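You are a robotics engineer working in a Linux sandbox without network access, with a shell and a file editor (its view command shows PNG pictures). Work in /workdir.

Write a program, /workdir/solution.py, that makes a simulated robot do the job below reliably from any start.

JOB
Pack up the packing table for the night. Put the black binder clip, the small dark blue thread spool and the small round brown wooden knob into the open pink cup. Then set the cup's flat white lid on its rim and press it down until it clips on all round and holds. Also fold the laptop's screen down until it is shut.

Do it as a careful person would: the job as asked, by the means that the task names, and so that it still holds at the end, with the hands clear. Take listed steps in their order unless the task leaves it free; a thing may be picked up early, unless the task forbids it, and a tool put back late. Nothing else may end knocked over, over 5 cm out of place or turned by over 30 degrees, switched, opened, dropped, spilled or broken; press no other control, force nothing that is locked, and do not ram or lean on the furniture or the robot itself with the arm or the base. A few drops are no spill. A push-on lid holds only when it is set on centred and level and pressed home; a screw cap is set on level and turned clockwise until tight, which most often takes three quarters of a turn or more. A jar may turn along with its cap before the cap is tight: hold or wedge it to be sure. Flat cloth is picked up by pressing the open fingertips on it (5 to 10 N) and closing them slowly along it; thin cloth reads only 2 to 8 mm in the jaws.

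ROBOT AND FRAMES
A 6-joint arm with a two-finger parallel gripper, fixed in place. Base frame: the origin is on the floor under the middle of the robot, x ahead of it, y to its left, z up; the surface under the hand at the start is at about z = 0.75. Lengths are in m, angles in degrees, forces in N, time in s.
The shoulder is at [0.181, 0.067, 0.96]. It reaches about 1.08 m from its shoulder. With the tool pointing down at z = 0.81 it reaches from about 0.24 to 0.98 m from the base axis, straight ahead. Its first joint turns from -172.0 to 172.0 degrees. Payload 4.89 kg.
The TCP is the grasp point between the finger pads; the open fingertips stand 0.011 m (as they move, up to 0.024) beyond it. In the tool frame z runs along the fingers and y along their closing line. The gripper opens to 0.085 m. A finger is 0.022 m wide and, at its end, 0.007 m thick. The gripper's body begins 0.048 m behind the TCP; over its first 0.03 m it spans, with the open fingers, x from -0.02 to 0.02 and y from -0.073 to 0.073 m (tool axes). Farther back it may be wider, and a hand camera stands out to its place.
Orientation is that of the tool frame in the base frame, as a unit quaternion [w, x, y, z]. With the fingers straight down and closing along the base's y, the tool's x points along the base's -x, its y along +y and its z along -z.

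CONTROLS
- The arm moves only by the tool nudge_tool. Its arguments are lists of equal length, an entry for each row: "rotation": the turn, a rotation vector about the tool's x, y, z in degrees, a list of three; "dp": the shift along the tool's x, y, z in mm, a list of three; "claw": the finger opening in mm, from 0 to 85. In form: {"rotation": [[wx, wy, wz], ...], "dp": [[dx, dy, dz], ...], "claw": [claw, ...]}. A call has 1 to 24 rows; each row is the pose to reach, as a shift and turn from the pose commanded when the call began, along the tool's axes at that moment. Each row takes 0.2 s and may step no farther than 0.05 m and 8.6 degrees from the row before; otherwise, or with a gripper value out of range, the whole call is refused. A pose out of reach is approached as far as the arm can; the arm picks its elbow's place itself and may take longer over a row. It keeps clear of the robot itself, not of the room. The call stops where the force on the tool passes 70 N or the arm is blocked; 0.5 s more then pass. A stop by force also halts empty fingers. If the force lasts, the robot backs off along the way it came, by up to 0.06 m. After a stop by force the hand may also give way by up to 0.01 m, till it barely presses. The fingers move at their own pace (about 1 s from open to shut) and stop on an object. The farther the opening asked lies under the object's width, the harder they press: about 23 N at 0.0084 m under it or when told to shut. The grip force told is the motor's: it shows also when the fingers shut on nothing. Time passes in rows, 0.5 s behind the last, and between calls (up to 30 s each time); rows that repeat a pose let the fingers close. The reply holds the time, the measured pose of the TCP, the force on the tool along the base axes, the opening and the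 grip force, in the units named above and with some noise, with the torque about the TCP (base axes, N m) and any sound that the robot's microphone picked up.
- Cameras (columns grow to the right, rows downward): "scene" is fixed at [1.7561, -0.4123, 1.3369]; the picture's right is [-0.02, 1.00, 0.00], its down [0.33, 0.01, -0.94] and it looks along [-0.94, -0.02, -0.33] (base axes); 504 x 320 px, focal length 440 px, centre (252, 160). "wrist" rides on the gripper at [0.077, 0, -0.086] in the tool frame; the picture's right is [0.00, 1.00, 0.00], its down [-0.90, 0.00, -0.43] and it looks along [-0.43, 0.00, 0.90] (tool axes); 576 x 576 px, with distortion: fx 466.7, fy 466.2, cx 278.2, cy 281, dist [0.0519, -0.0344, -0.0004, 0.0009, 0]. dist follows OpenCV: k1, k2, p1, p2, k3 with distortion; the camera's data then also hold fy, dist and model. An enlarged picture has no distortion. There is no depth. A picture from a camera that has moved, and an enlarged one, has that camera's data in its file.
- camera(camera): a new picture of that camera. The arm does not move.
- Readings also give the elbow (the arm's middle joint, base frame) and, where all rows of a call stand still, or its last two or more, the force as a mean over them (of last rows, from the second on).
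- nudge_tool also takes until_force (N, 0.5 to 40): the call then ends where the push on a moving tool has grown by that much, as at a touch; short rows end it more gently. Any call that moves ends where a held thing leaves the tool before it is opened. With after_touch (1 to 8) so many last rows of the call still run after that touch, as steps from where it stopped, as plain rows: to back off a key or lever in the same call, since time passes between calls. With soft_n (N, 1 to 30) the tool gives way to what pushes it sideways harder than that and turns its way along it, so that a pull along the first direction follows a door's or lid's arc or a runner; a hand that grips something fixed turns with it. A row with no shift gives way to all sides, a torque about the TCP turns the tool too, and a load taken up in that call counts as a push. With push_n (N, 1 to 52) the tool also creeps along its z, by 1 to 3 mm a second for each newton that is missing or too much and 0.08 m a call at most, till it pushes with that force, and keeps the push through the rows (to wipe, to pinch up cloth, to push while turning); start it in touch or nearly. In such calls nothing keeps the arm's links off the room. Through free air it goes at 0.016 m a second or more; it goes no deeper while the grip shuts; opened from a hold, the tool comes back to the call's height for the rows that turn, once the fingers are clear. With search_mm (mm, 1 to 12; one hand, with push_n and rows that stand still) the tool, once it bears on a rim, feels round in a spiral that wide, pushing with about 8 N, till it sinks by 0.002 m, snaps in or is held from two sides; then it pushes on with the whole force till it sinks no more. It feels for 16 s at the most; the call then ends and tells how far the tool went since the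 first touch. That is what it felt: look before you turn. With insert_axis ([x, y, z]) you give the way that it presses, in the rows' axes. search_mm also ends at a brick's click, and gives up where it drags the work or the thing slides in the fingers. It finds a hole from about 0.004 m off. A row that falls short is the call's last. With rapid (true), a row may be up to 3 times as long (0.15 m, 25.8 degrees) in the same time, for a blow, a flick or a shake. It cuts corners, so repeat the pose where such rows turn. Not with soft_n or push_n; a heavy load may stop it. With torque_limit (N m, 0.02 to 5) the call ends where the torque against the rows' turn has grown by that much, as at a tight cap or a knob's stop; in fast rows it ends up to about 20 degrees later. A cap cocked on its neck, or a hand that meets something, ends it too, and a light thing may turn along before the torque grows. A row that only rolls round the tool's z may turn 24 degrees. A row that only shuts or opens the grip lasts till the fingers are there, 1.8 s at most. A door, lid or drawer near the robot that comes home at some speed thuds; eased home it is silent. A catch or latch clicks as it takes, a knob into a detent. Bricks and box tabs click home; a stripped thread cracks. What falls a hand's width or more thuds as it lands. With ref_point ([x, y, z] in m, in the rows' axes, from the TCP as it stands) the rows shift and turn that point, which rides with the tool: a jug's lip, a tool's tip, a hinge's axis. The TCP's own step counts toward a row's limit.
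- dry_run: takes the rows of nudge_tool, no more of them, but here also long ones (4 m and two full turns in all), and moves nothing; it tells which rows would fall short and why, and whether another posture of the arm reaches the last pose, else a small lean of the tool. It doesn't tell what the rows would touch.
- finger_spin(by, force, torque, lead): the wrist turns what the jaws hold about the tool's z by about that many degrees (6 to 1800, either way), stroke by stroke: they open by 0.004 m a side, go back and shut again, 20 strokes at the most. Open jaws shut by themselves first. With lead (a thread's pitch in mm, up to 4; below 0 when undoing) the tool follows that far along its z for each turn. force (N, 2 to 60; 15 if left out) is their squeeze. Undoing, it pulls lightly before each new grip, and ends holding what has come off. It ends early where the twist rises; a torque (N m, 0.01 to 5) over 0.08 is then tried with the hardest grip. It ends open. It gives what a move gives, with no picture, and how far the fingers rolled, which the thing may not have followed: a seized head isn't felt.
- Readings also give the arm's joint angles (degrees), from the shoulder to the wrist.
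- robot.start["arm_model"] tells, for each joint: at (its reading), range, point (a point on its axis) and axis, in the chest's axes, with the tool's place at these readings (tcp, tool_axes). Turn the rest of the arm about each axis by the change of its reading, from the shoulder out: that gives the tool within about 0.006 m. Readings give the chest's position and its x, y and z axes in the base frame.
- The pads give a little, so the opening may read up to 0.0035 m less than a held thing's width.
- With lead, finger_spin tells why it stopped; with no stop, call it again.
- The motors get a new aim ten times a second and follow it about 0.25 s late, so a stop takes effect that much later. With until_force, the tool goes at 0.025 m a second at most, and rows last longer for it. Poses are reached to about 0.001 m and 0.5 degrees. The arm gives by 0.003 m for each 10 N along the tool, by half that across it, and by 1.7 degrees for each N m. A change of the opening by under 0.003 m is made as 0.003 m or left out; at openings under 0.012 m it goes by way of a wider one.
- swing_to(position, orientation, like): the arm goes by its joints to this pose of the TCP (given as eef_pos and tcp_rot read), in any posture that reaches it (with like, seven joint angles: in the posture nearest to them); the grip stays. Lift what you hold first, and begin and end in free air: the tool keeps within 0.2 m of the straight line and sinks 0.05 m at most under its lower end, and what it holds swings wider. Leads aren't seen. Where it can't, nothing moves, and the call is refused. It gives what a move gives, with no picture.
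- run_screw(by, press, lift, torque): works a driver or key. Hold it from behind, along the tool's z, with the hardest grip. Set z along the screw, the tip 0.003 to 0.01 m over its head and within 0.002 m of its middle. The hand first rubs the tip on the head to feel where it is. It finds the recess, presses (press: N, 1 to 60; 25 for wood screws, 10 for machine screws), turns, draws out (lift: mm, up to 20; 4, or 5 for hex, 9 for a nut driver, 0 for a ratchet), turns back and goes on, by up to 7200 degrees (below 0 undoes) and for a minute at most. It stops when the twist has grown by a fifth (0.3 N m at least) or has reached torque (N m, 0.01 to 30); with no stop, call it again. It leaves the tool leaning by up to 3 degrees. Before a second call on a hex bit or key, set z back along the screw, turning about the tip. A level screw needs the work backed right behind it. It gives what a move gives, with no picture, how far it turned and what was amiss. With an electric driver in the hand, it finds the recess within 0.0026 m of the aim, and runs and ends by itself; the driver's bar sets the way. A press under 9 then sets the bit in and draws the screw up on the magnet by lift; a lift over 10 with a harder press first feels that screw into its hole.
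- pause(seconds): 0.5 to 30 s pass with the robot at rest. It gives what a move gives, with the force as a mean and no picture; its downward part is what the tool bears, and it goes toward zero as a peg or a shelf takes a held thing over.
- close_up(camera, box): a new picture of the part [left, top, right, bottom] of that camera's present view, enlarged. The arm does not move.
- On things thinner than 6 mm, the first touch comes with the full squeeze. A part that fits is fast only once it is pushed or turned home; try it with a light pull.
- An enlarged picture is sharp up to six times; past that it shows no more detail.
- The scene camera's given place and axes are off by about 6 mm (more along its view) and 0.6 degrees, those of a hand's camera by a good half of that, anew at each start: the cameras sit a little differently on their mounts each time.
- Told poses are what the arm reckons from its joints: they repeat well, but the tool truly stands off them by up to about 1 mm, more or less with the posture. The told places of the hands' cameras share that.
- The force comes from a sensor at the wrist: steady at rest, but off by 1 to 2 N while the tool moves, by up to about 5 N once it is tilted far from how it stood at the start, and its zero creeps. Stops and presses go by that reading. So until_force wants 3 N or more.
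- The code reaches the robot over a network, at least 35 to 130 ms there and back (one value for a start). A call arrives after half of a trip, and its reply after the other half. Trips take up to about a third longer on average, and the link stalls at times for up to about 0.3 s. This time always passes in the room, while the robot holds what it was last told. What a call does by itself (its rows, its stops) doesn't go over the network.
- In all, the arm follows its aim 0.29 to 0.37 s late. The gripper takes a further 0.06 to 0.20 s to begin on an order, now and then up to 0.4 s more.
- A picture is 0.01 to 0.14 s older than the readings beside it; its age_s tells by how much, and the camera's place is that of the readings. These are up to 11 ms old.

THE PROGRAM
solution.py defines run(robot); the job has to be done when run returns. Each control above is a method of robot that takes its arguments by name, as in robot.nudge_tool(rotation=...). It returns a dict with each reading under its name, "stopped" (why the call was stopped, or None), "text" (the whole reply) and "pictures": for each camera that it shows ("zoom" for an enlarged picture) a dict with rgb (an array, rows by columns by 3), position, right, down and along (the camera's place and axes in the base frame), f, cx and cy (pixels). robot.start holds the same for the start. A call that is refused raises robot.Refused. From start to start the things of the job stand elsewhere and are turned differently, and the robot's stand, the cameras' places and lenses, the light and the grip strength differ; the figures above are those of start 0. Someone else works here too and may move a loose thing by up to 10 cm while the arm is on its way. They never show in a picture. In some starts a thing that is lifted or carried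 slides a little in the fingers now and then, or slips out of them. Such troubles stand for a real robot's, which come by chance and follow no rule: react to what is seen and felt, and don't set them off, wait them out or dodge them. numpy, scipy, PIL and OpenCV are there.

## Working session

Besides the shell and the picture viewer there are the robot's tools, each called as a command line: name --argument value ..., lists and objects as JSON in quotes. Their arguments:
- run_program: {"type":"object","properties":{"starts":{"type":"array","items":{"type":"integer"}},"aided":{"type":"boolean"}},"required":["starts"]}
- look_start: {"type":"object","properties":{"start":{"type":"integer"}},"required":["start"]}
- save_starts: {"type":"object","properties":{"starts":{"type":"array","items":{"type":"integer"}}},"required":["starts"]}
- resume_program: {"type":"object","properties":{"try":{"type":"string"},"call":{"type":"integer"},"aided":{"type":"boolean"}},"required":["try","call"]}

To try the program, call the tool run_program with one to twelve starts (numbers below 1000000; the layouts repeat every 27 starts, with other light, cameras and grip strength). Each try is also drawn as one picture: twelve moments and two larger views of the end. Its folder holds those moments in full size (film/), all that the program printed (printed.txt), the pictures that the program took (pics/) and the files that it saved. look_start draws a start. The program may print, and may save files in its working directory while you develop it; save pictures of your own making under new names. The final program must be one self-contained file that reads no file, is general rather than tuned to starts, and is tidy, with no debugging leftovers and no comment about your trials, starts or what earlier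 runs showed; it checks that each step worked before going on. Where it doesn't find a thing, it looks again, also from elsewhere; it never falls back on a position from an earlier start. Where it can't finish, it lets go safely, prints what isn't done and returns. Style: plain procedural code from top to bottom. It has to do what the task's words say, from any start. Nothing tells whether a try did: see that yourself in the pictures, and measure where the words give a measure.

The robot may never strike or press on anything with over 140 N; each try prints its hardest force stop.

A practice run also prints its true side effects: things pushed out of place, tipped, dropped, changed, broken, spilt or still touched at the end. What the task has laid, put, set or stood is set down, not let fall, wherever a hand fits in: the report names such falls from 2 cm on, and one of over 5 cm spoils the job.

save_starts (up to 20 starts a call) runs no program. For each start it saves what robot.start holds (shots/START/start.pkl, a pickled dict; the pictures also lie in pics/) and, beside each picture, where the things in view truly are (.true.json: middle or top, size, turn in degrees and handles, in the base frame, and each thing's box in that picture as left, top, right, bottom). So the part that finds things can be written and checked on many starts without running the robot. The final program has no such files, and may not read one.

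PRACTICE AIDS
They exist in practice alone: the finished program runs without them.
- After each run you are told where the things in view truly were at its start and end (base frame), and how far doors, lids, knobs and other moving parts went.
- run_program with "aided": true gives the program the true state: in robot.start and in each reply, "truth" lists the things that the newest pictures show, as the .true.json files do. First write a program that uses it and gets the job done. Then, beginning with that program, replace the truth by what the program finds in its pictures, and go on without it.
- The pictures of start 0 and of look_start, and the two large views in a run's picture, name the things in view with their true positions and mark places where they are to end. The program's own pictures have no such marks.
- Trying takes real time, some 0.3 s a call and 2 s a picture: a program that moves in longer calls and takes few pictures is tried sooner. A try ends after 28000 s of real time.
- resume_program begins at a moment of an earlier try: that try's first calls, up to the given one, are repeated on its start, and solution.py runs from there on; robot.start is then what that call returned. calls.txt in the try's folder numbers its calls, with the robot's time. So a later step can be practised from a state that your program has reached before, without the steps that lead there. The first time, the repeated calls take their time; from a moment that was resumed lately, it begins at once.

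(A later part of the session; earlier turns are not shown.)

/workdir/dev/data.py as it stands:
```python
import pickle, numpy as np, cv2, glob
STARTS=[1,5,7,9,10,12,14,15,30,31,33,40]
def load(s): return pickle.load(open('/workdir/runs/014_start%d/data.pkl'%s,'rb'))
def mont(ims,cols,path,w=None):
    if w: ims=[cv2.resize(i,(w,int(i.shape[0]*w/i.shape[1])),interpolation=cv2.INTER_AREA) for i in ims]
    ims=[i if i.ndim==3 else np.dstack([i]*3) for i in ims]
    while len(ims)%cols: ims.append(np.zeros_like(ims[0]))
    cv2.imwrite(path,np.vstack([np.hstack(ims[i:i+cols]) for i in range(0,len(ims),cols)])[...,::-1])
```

View /workdir/m.png

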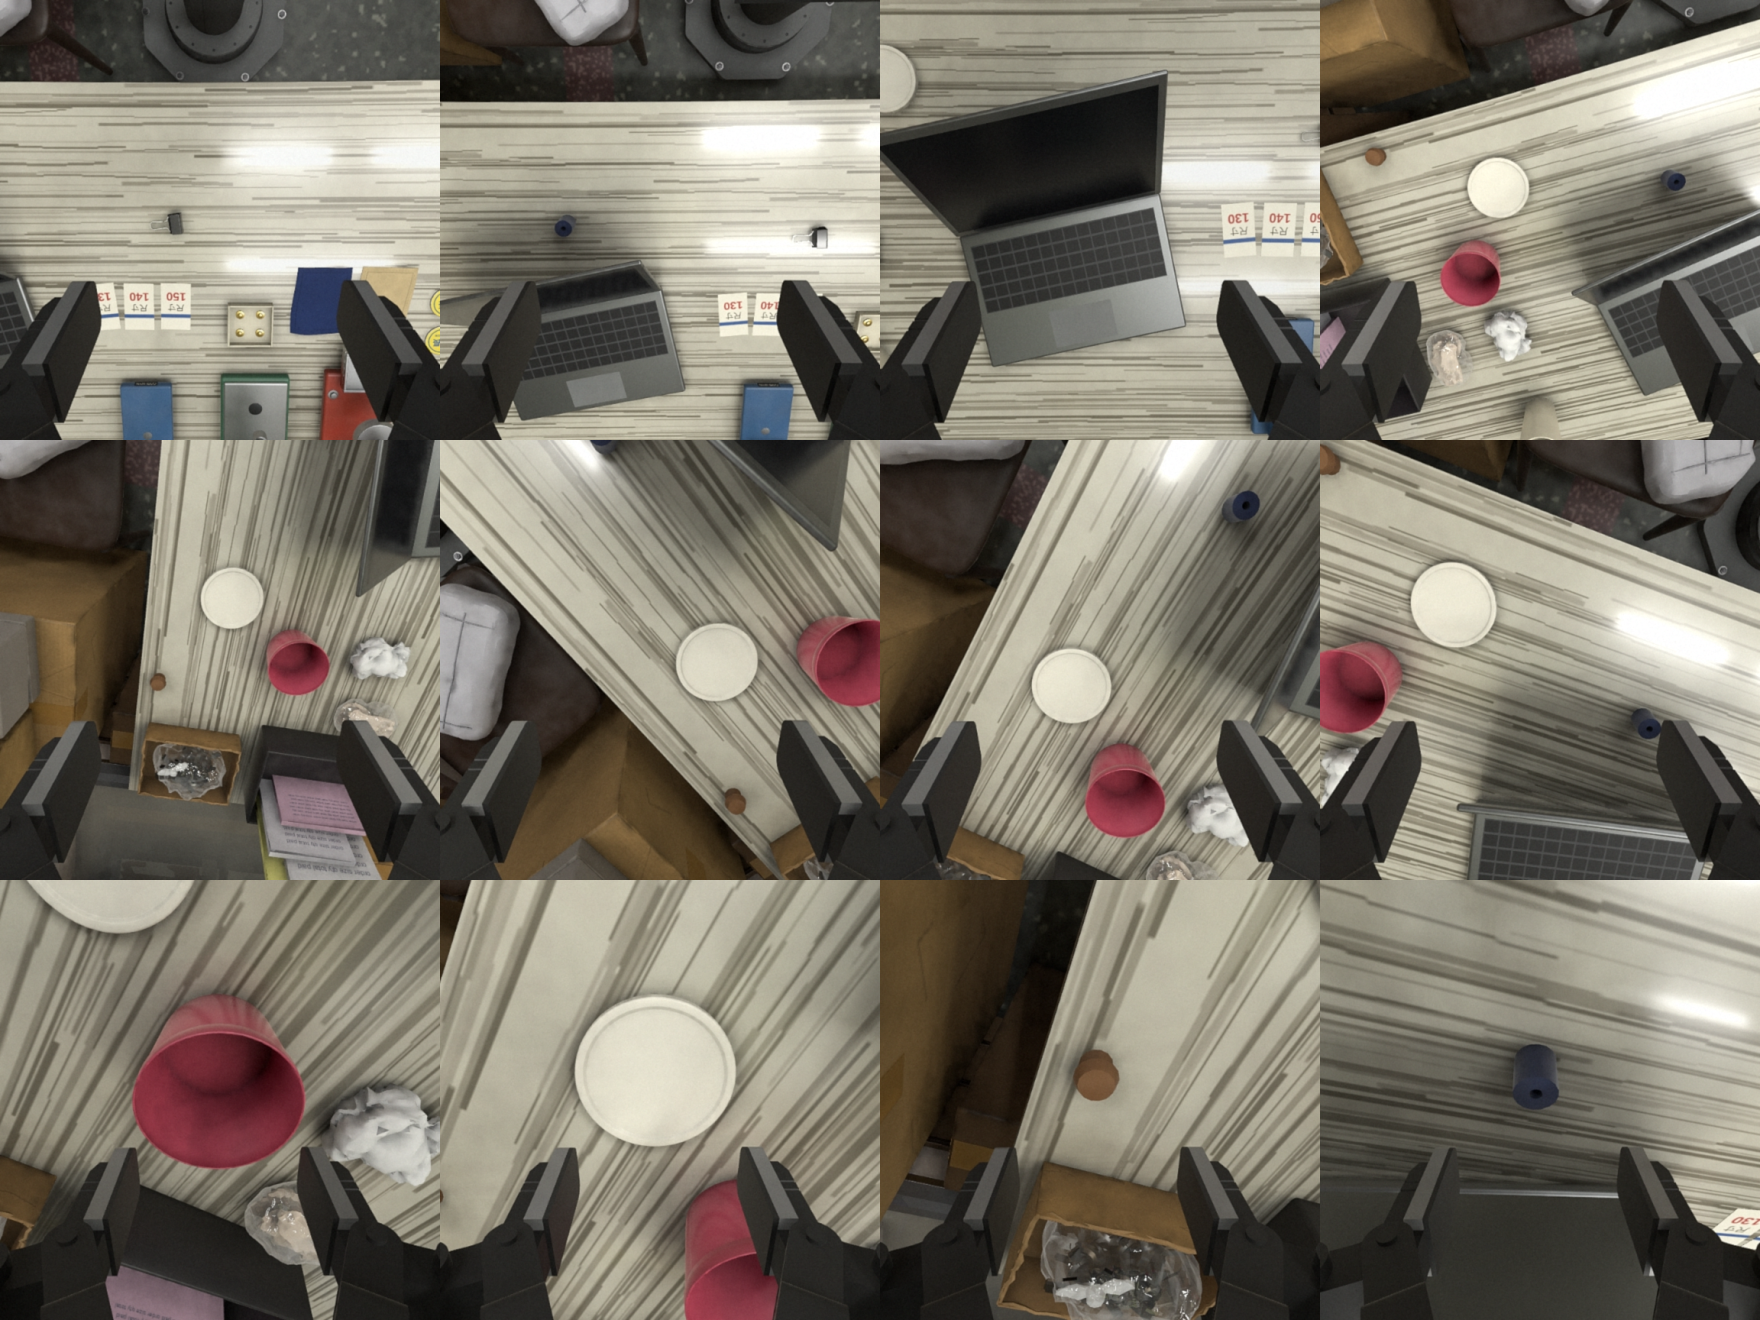

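```bash
cd /workdir; cat > dev/v1.py <<'E'
import sys, time; sys.path.insert(0,'/workdir/dev')
from data import *
from scipy.spatial.transform import Rotation as Rot
from scipy.optimize import least_squares
TABLE=0.75
def view_of(pic, mount=np.zeros(6)):
    M = Rot.from_matrix(np.column_stack([pic['right'], pic['down'], pic['along']])).as_matrix()
    K = np.array([[pic['f'],0,pic['cx']],[0,pic.get('fy',pic['f']),pic['cy']],[0,0,1]])
    return dict(M=M@Rot.from_rotvec(mount[:3]).as_matrix(), c=np.array(pic['position'])+M@mount[3:], K=K, dist=np.array(pic.get('dist',np.zeros(5)),float), rgb=pic['rgb'])
def project(v,P):
    q=(np.asarray(P,float)-v['c'])@v['M']
    z=np.maximum(q[...,2],1e-3); x,y=np.clip(q[...,0]/z,-1.1,1.1),np.clip(q[...,1]/z,-1.1,1.1)
    k1,k2,p1,p2,k3=v['dist']; r=x*x+y*y; g=1+r*(k1+r*(k2+r*k3))
    return np.stack([(x*g+2*p1*x*y+p2*(r+2*x*x))*v['K'][0,0]+v['K'][0,2],(y*g+p1*(r+2*y*y)+2*p2*x*y)*v['K'][1,1]+v['K'][1,2]],-1)
def onto(v,px,z):
    n=cv2.undistortPoints(np.asarray(px,float).reshape(-1,1,2),v['K'],v['dist'])[:,0]
    d=np.c_[n,np.ones(len(n))]@v['M'].T
    return v['c']+d*((z-v['c'][2])/d[:,2:])
def ortho(v,img,x0,y0,n,m,res,z=TABLE):
    X,Y=np.meshgrid(x0+res*np.arange(n),y0+res*np.arange(m),indexing='ij')
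    px=project(v,np.dstack([X,Y,np.full_like(X,z)])).astype(np.float32)
    return cv2.remap(img,px,None,cv2.INTER_LINEAR)
def matches(pics):
    V=[view_of(p) for p in pics]
    mid=np.median([onto(v,[[288,250]],TABLE)[0] for v in V],0)
    res=0.001; n=600; x0,y0=mid[:2]-0.3
    O=[];Mk=[]
    for v in V:
        g=np.log(v['rgb'].astype(np.float32).mean(2)+8)
        o=ortho(v,g,x0,y0,n,n,res)
        m=np.zeros(g.shape,np.uint8); m[2:355,2:-2]=1; m[355:-2,140:-140]=1
        m&=(v['rgb'].mean(2)>50)&(v['rgb'].mean(2)<245)
        Mk.append(cv2.erode(ortho(v,m,x0,y0,n,n,res),np.ones((25,25),np.uint8),borderValue=0))
        O.append(cv2.GaussianBlur(o,(0,0),0.8)-cv2.GaussianBlur(o,(0,0),4))
    out=[]
    for i in range(len(V)):
        for j in range(i):
            pts=cv2.goodFeaturesToTrack(O[i],80,0.002,12,mask=Mk[i]&Mk[j],blockSize=9)
            A=[];B=[]
            for u,w in ([] if pts is None else pts[:,0].astype(int)):
                if min(u,w)<26 or max(u,w)>n-27: continue
                s=cv2.matchTemplate(O[j][w-26:w+27,u-26:u+27],O[i][w-12:w+13,u-12:u+13],cv2.TM_CCOEFF_NORMED)
                a,b=np.unravel_index(s.argmax(),s.shape)
                if s[a,b]<0.85 or min(a,b)<1 or max(a,b)>27: continue
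                g=np.array([s[a+1,b]-s[a-1,b],s[a,b+1]-s[a,b-1]])/2
                xy=(s[a+1,b+1]+s[a-1,b-1]-s[a+1,b-1]-s[a-1,b+1])/4
                H=np.array([[s[a+1,b]+s[a-1,b]-2*s[a,b],xy],[xy,s[a,b+1]+s[a,b-1]-2*s[a,b]]])
                if np.linalg.eigvalsh(H).max()>-0.006: continue
                d=np.array([a,b])-14-np.linalg.solve(H,g)
                A.append([x0+res*w,y0+res*u,TABLE]); B.append([x0+res*(w+d[0]),y0+res*(u+d[1]),TABLE])
            if A: out.append((i,j,project(V[i],A),project(V[j],B)))
    return out
def calibrate(pics,verbose=False):
    ms=matches(pics)
    def res(m):
        V=[view_of(p,m) for p in pics]
        return np.r_[np.concatenate([(onto(V[i],a,TABLE)-onto(V[j],b,TABLE))[:,:2].ravel() for i,j,a,b in ms])*1000, m[:3]/0.02, m[3:]/0.012]
    m=np.zeros(6)
    for sc in (2,0.4):
        m=least_squares(res,m,loss='cauchy',f_scale=sc,x_scale=0.003).x
    if verbose:
        r=np.abs(res(m)); print('n',len(r)//2,'med %.2f'%np.median(r),'before %.2f'%np.median(np.abs(res(0*m))),'inl %.2f'%np.mean(r<1),'rot',np.round(np.degrees(m[:3]),2),'t',np.round(m[3:]*1000,1))
    return m
if __name__=='__main__':
    out={}
    for s in STARTS:
        d=load(s); t=time.time(); print(s)
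        out[s]=calibrate([x['pic'] for x in d[3:11]],True)
        calibrate([x['pic'] for x in d[3:8]],True)
        calibrate([x['pic'] for x in d[5:8]],True)
    print(time.time()-t)
    pickle.dump(out,open('/workdir/dev/mounts.pkl','wb'))
E
python dev/v1.py
```

```text
1
n 723 med 0.20 before 2.67 inl 0.83 rot [ 0.03 -0.01  0.14] t [-1.9 -3.5 -6. ]
n 461 med 0.14 before 3.28 inl 0.85 rot [ 0.03 -0.05  0.15] t [-1.5 -3.3 -7.3]
n 148 med 0.11 before 5.06 inl 0.85 rot [ 0.1   0.05 -0.23] t [-1.9 -3.3 -1.8]
5
n 867 med 0.18 before 1.13 inl 0.80 rot [ 0.11 -0.08  0.1 ] t [ 1.4 -0.4 -0.1]
n 419 med 0.19 before 1.27 inl 0.83 rot [ 0.1  -0.16  0.18] t [ 1.8 -0.4 -0.6]
n 121 med 0.16 before 1.61 inl 0.82 rot [ 0.12 -0.11  0.13] t [  1.5 -10.6  86.3]
7
n 939 med 0.23 before 1.52 inl 0.73 rot [-0.37  0.28 -0.07] t [-2.1  0.1 -6.6]
n 500 med 0.18 before 1.40 inl 0.76 rot [-0.32  0.25 -0.04] t [-1.9  0.6 -6.9]
n 142 med 0.16 before 1.88 inl 0.78 rot [-0.36 -0.4   2.18] t [ 0.8 -0.4 -1.6]
9
n 542 med 0.19 before 1.37 inl 0.82 rot [ 0.16 -0.23 -0.02] t [0.5 0.4 7. ]
n 344 med 0.16 before 1.16 inl 0.81 rot [ 0.2  -0.13 -0.09] t [-0.2  0.8  6.6]
n 91 med 0.11 before 1.42 inl 0.88 rot [ 0.07  0.36 -1.62] t [-2.3  0.   5. ]
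10
n 854 med 0.24 before 1.04 inl 0.81 rot [-0.    0.09 -0.14] t [-1.9  0.4  1.8]
n 506 med 0.19 before 1.12 inl 0.82 rot [ 0.11  0.07 -0.17] t [-1.7  1.1  3. ]
n 150 med 0.13 before 1.55 inl 0.87 rot [ 0.07 -0.63  2.49] t [ 0.5 -9.2 81.6]
12
n 667 med 0.21 before 1.82 inl 0.84 rot [-0.34  0.05 -0.17] t [-1.5 -0.  -0.5]
n 486 med 0.15 before 1.94 inl 0.87 rot [-0.24 -0.05 -0.05] t [-0.8  0.7  0.1]
n 145 med 0.13 before 2.48 inl 0.87 rot [-0.31 -1.57  5.41] t [5.  0.1 2.7]
14
n 762 med 0.15 before 2.86 inl 0.83 rot [-0.17  0.27  0.06] t [ 3.7 -0.4 -3.6]
n 416 med 0.14 before 3.83 inl 0.85 rot [-0.15  0.2   0.16] t [ 4.1 -0.3 -3.6]
n 125 med 0.13 before 5.78 inl 0.87 rot [-0.12  0.34  0.06] t [ 3.1 -0.5  0.8]
15
n 705 med 0.32 before 2.00 inl 0.76 rot [ 0.1  -0.28  0.21] t [-1.4 -0.4  0.2]
n 463 med 0.27 before 2.16 inl 0.78 rot [ 0.05 -0.19  0.11] t [-2.  -0.7 -0.6]
n 129 med 0.19 before 3.30 inl 0.82 rot [ 0.23 -0.09 -0.45] t [-2.1  0.6  0.5]
30
n 748 med 0.20 before 2.37 inl 0.84 rot [-0.33  0.21  0.09] t [-1.9 -2.1 13.6]
n 483 med 0.17 before 2.22 inl 0.85 rot [-0.28  0.11  0.19] t [-1.3 -1.8 13.7]
n 148 med 0.20 before 1.96 inl 0.97 rot [-0.27 -0.12  0.19] t [ -0.8 -27.4 213.4]
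31
n 749 med 0.19 before 3.46 inl 0.86 rot [-0.43 -0.13 -0.2 ] t [-1.2  3.7 -8.9]
n 500 med 0.14 before 3.66 inl 0.86 rot [-0.48 -0.23 -0.08] t [ -0.6   3.5 -10.3]
n 150 med 0.11 before 5.19 inl 0.86 rot [-0.34 -0.25 -0.18] t [-0.2 -1.3 34.3]
33
n 842 med 0.23 before 2.14 inl 0.81 rot [-0.03 -0.38 -0.05] t [-0.4 -0.5  2.6]
n 468 med 0.15 before 2.41 inl 0.85 rot [ 0.03 -0.44  0.04] t [-0.1 -0.1  3. ]
n 142 med 0.18 before 3.75 inl 0.83 rot [-0.01  1.07 -5.31] t [-6.  -0.1  4.3]
40
n 790 med 0.22 before 3.63 inl 0.82 rot [-0.45 -0.28 -0.21] t [-3.7  0.6  0.3]
n 505 med 0.16 before 4.28 inl 0.84 rot [-0.38 -0.26 -0.28] t [-3.8  1.   1.6]
n 137 med 0.14 before 6.80 inl 0.82 rot [-0.35 -1.44  4.14] t [0.4 1.  2.3]
2.0241262912750244
```

```bash
cd /workdir; ls runs/010_start0/pics runs/010_start2/pics | head -40; python -c "
import sys; sys.path.insert(0,'dev')
from data import *
ims=[]
for s in (1,10,30):
    d=load(s)
    ims+=[cv2.resize(d[8]['pic']['rgb'][120:420,140:440],None,fx=2,fy=2,interpolation=cv2.INTER_CUBIC)]
f=sorted(glob.glob('runs/010_start0/pics/*wrist.png'))
print(f)
ims+=[cv2.resize(cv2.imread(x)[...,::-1],(600,600)) for x in f[-6:-3]]
mont(ims,3,'m.png')
"
```

```text
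runs/010_start0/pics:
000_scene.json
000_scene.png
000_wrist.json
000_wrist.png
002_wrist.json
002_wrist.png
013_wrist.json
013_wrist.png
015_wrist.json
015_wrist.png
022_wrist.json
022_wrist.png
025_wrist.json
025_wrist.png
029_wrist.json
029_wrist.png
051_wrist.json
051_wrist.png

runs/010_start2/pics:
000_scene.json
000_scene.png
000_wrist.json
000_wrist.png
002_wrist.json
002_wrist.png
013_wrist.json
013_wrist.png
018_wrist.json
018_wrist.png
028_wrist.json
028_wrist.png
031_wrist.json
031_wrist.png
037_wrist.json
037_wrist.png
039_wrist.json
039_wrist.png
044_wrist.json
['runs/010_start0/pics/000_wrist.png', 'runs/010_start0/pics/002_wrist.png', 'runs/010_start0/pics/013_wrist.png', 'runs/010_start0/pics/015_wrist.png', 'runs/010_start0/pics/022_wrist.png', 'runs/010_start0/pics/025_wrist.png', 'runs/010_start0/pics/029_wrist.png', 'runs/010_start0/pics/051_wrist.png']
```

View /workdir/m.png

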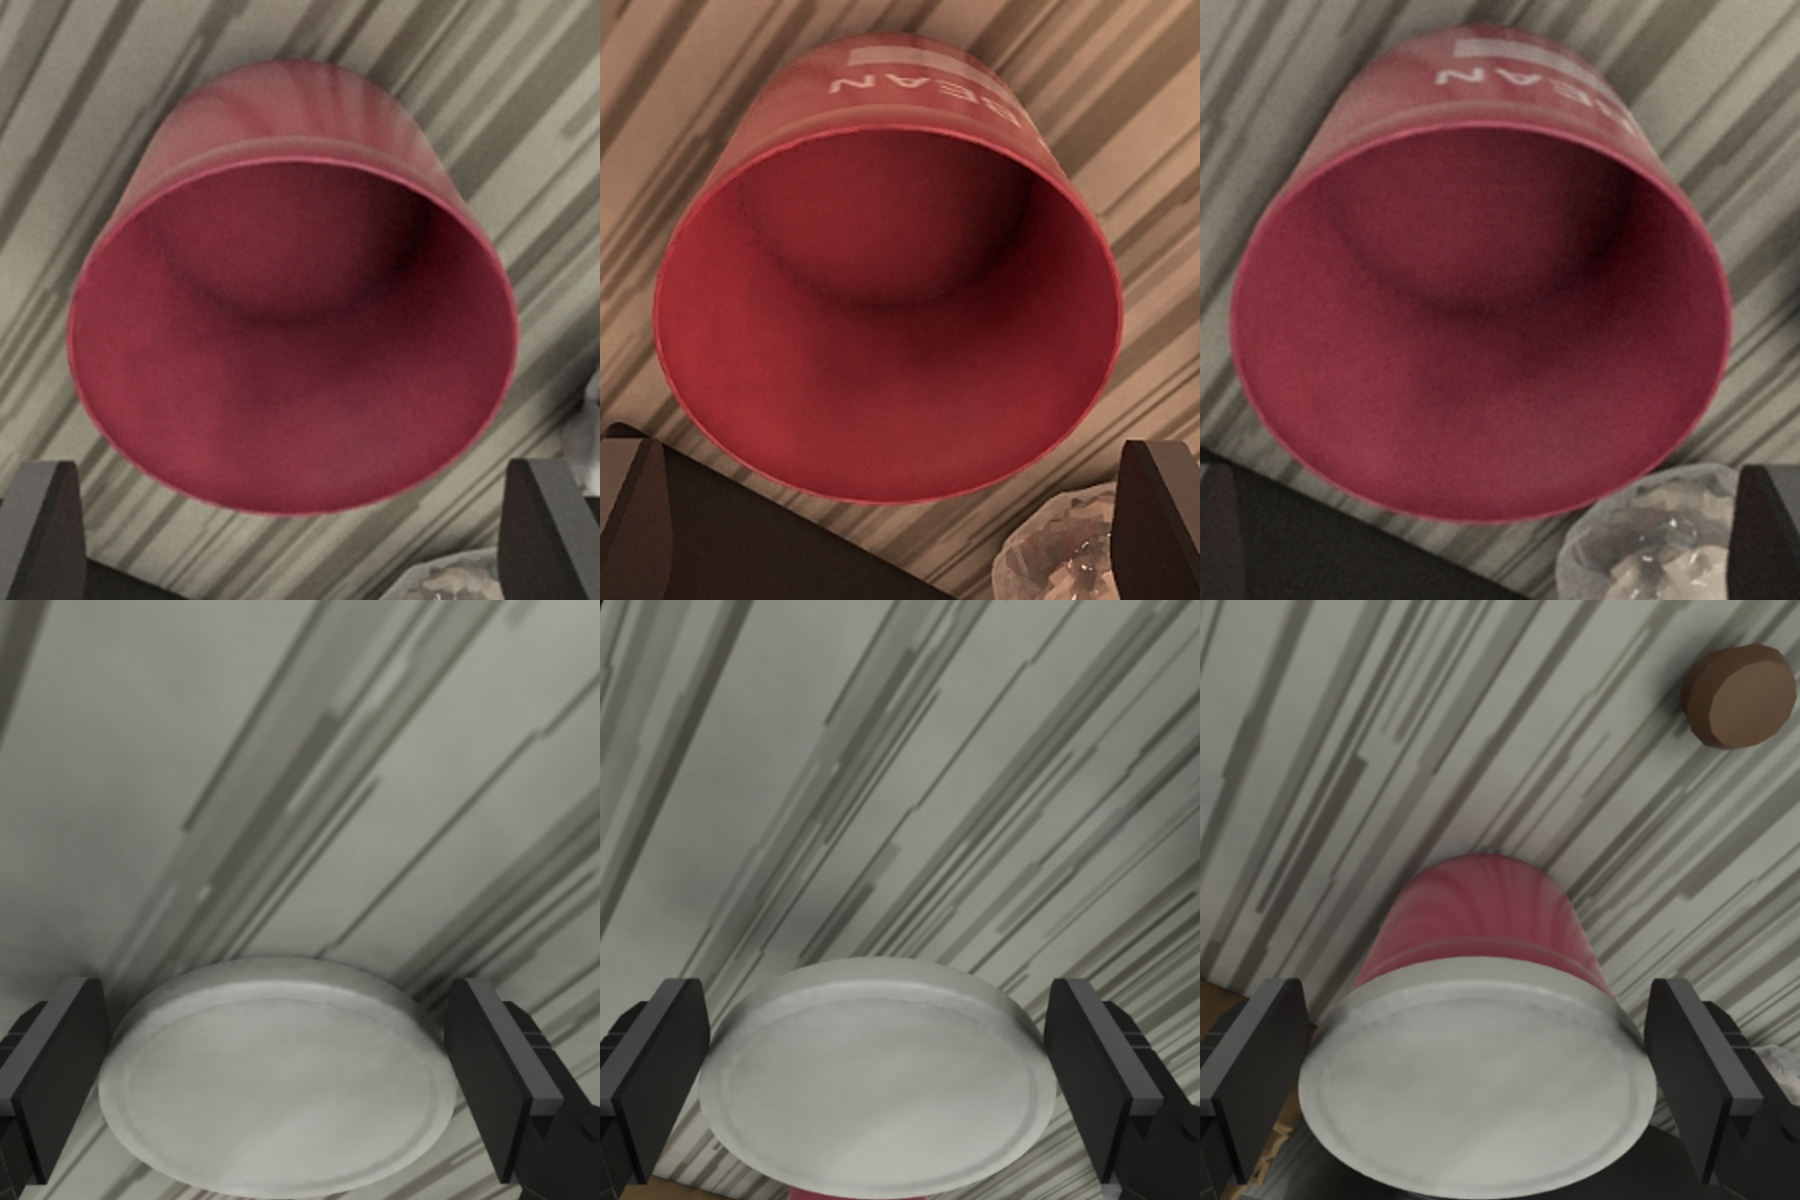

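```bash
cd /workdir; cat > dev/v2.py <<'E'
from v1 import *
mounts=pickle.load(open('/workdir/dev/mounts.pkl','rb'))
rows={n:[] for n in ('binder clip','thread spool','drawer knob')}
for s in STARTS:
    d=load(s)
    for n,ks in (('binder clip',(0,12)),('thread spool',(1,11)),('drawer knob',(3,10))):
        for k in ks:
            x=d[k]; v=view_of(x['pic'],mounts[s]); t=[t for t in x['truth'] if t['name']==n]
            if not t: rows[n].append(np.zeros((140,140,3),np.uint8)); continue
            px=project(v,t[0]['centre']); dist=np.linalg.norm(v['c']-t[0]['centre'])
            h=int(0.04*466/dist)
            rows[n].append(cv2.resize(cv2.getRectSubPix(v['rgb'],(2*h,2*h),tuple(px)),(140,140),interpolation=cv2.INTER_CUBIC))
ims=[]
for n in rows: ims+=rows[n][0::2]+rows[n][1::2]
mont(ims,12,'/workdir/m.png')
E
python dev/v2.py
```

```text
(no output)
```

View /workdir/m.png

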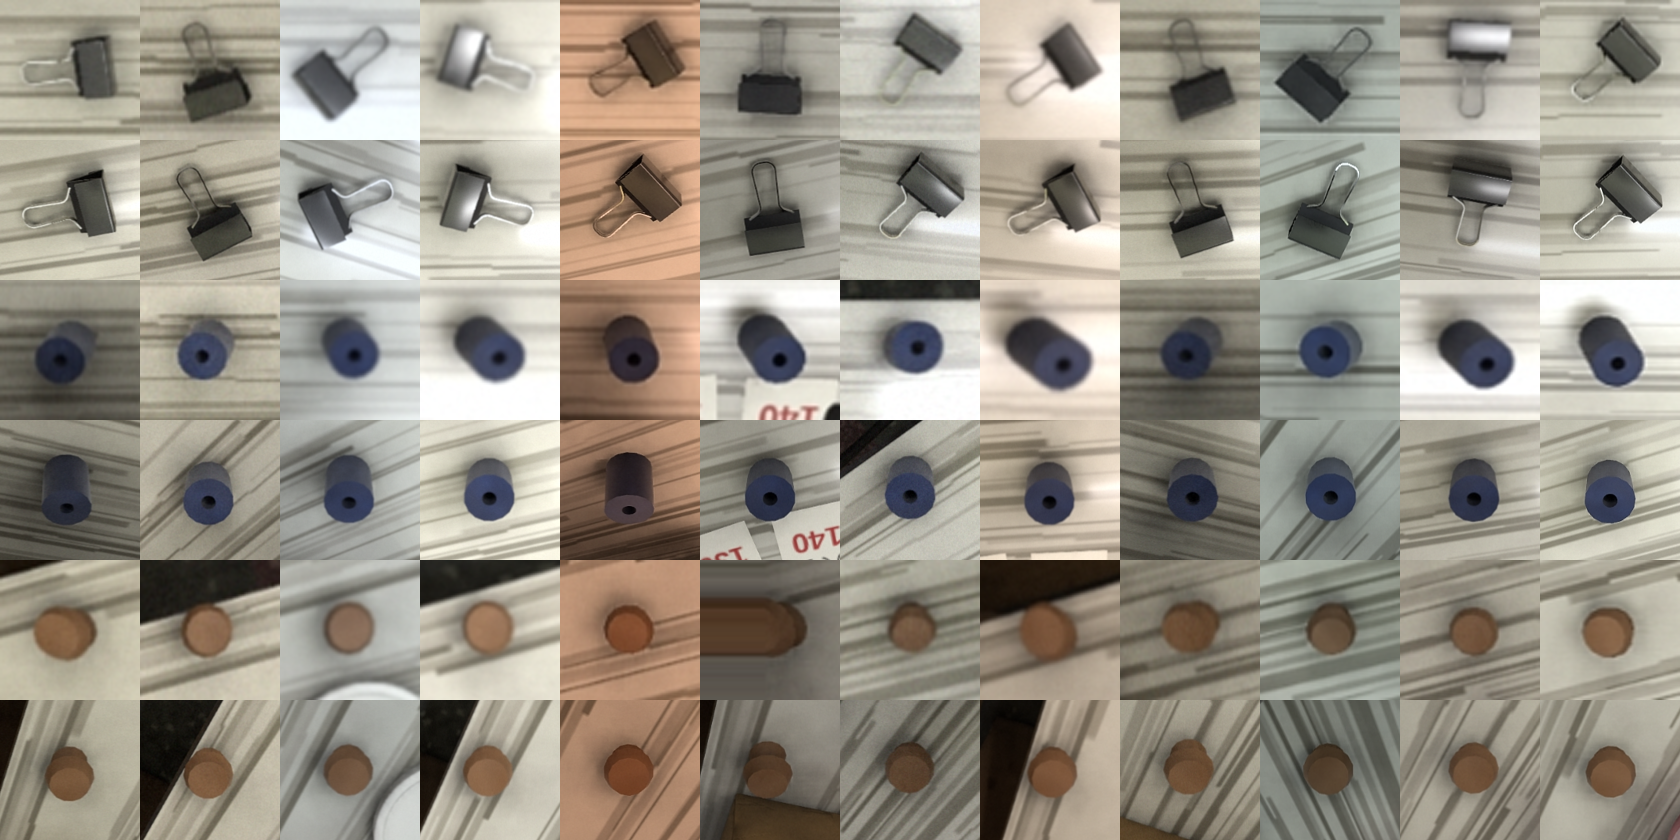

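```bash
cd /workdir; cat > dev/v3.py <<'E'
from v1 import *
mounts=pickle.load(open('/workdir/dev/mounts.pkl','rb'))
ims=[]
for s in STARTS:
    d=load(s)
    x=d[12]; v=view_of(x['pic'],mounts[s]); t=[t for t in x['truth'] if t['name']=='binder clip'][0]
    px=project(v,t['centre']); h=75; k=3
    im=cv2.resize(cv2.getRectSubPix(v['rgb'],(2*h,2*h),tuple(px)),None,fx=k,fy=k,interpolation=cv2.INTER_CUBIC)
    im=(255*(im/255)**0.7).astype(np.uint8)
    Rz=Rot.from_euler('z',t['yaw'],degrees=True).as_matrix()
    for a in (-1,1):
      for b in (-1,1):
        for z in (0.75,0.767):
            P=np.r_[t['centre'][:2],z]+Rz@[a*.016,b*.0265,0]
            q=(project(v,P)-px+h)*k
            cv2.circle(im,tuple(q.astype(int)),3,(255,0,0) if b>0 else (0,0,255),-1 if z>0.76 else 1)
    cv2.putText(im,'%d %d'%(s,t['yaw']),(5,20),0,0.7,(255,255,0),2)
    ims.append(im)
mont(ims,4,'/workdir/m.png')
E
python dev/v3.py
```

```text
(no output)
```

View /workdir/m.png

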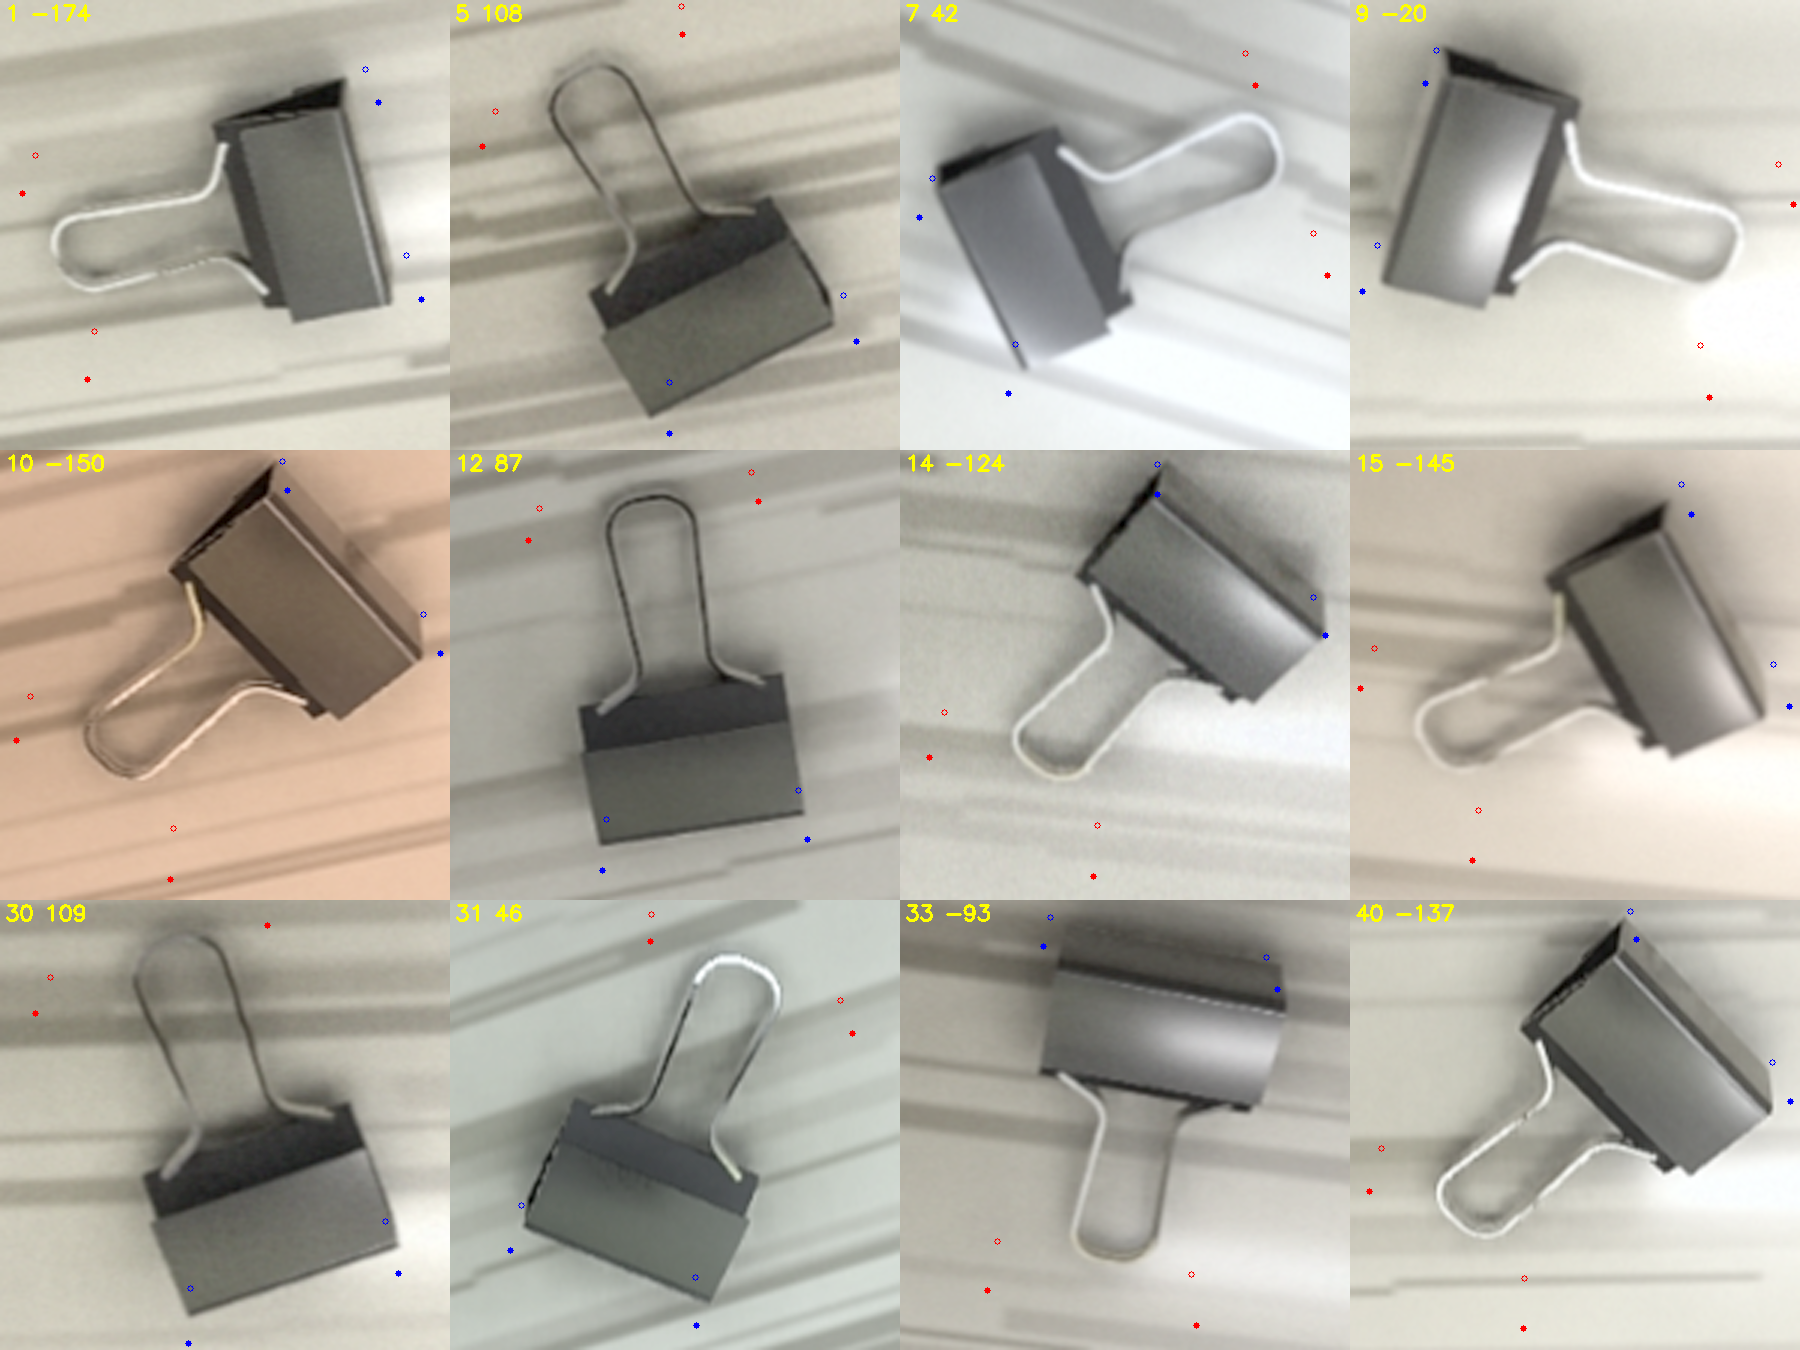

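```bash
cd /workdir; cat > dev/v4.py <<'E'
from v1 import *
np.set_printoptions(precision=2,suppress=True,linewidth=200)
mounts=pickle.load(open('/workdir/dev/mounts.pkl','rb'))
def tones(rgb):
    L=np.log(cv2.GaussianBlur(rgb.astype(np.float32),(0,0),1.0)+6)
    lum=L.mean(2); ok=rgb.max(2)<245
    w=np.median(L[ok&(lum>np.percentile(lum[ok],65))],0)
    L=L-w
    return np.dstack([L.mean(2),L[...,0]-L[...,1],L[...,1]-L[...,2]]),w
st={}
for s in STARTS:
    d=load(s); W=[]
    for x in d:
        v=view_of(x['pic'],mounts[s]); T,w=tones(v['rgb']); W.append([w.mean(),w[0]-w[1],w[1]-w[2]])
        for t in x['truth']:
            if t['name']=='laptop lid': continue
            r={'dessert cup':.035,'lid':.03}.get(t['name'],.007)
            c=np.r_[t['centre'][:2],t['foot_top_z'][1]]
            if t['name']=='binder clip': c=c+Rot.from_euler('z',t['yaw'],degrees=True).apply([0,-.016,-.003]); r=.004
            px=project(v,c+r*np.array([[np.cos(a),np.sin(a),0] for a in np.arange(0,6.28,.5)])).round().astype(int)
            if px.min()<0 or px[:,0].max()>575 or px[:,1].max()>355: continue
            st.setdefault(t['name'],{}).setdefault(s,[]).append(np.median(T[px[:,1],px[:,0]],0))
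    W=np.array(W); print(s,np.median(W,0),W.std(0))
for n in st:
    print(n)
    for s in st[n]:
        a=np.array(st[n][s]); print('  ',s,len(a),a.min(0),np.median(a,0),a.max(0))
ims=[]
for s,k in ((12,3),(12,10),(10,3),(7,4),(10,1),(33,0)):
    x=load(s)[k]; T,w=tones(x['pic']['rgb'])
    ims+=[x['pic']['rgb'],np.clip(128+200*T[...,1],0,255).astype(np.uint8),np.clip(128+200*T[...,2],0,255).astype(np.uint8)]
mont(ims,6,'/workdir/m.png',300)
E
python dev/v4.py
```

```text
Traceback (most recent call last):
  File "/workdir/dev/v4.py", line 18, in <module>
    c=np.r_[t['centre'][:2],t['foot_top_z'][1]]
                            ~^^^^^^^^^^^^^^
KeyError: 'foot_top_z'
```

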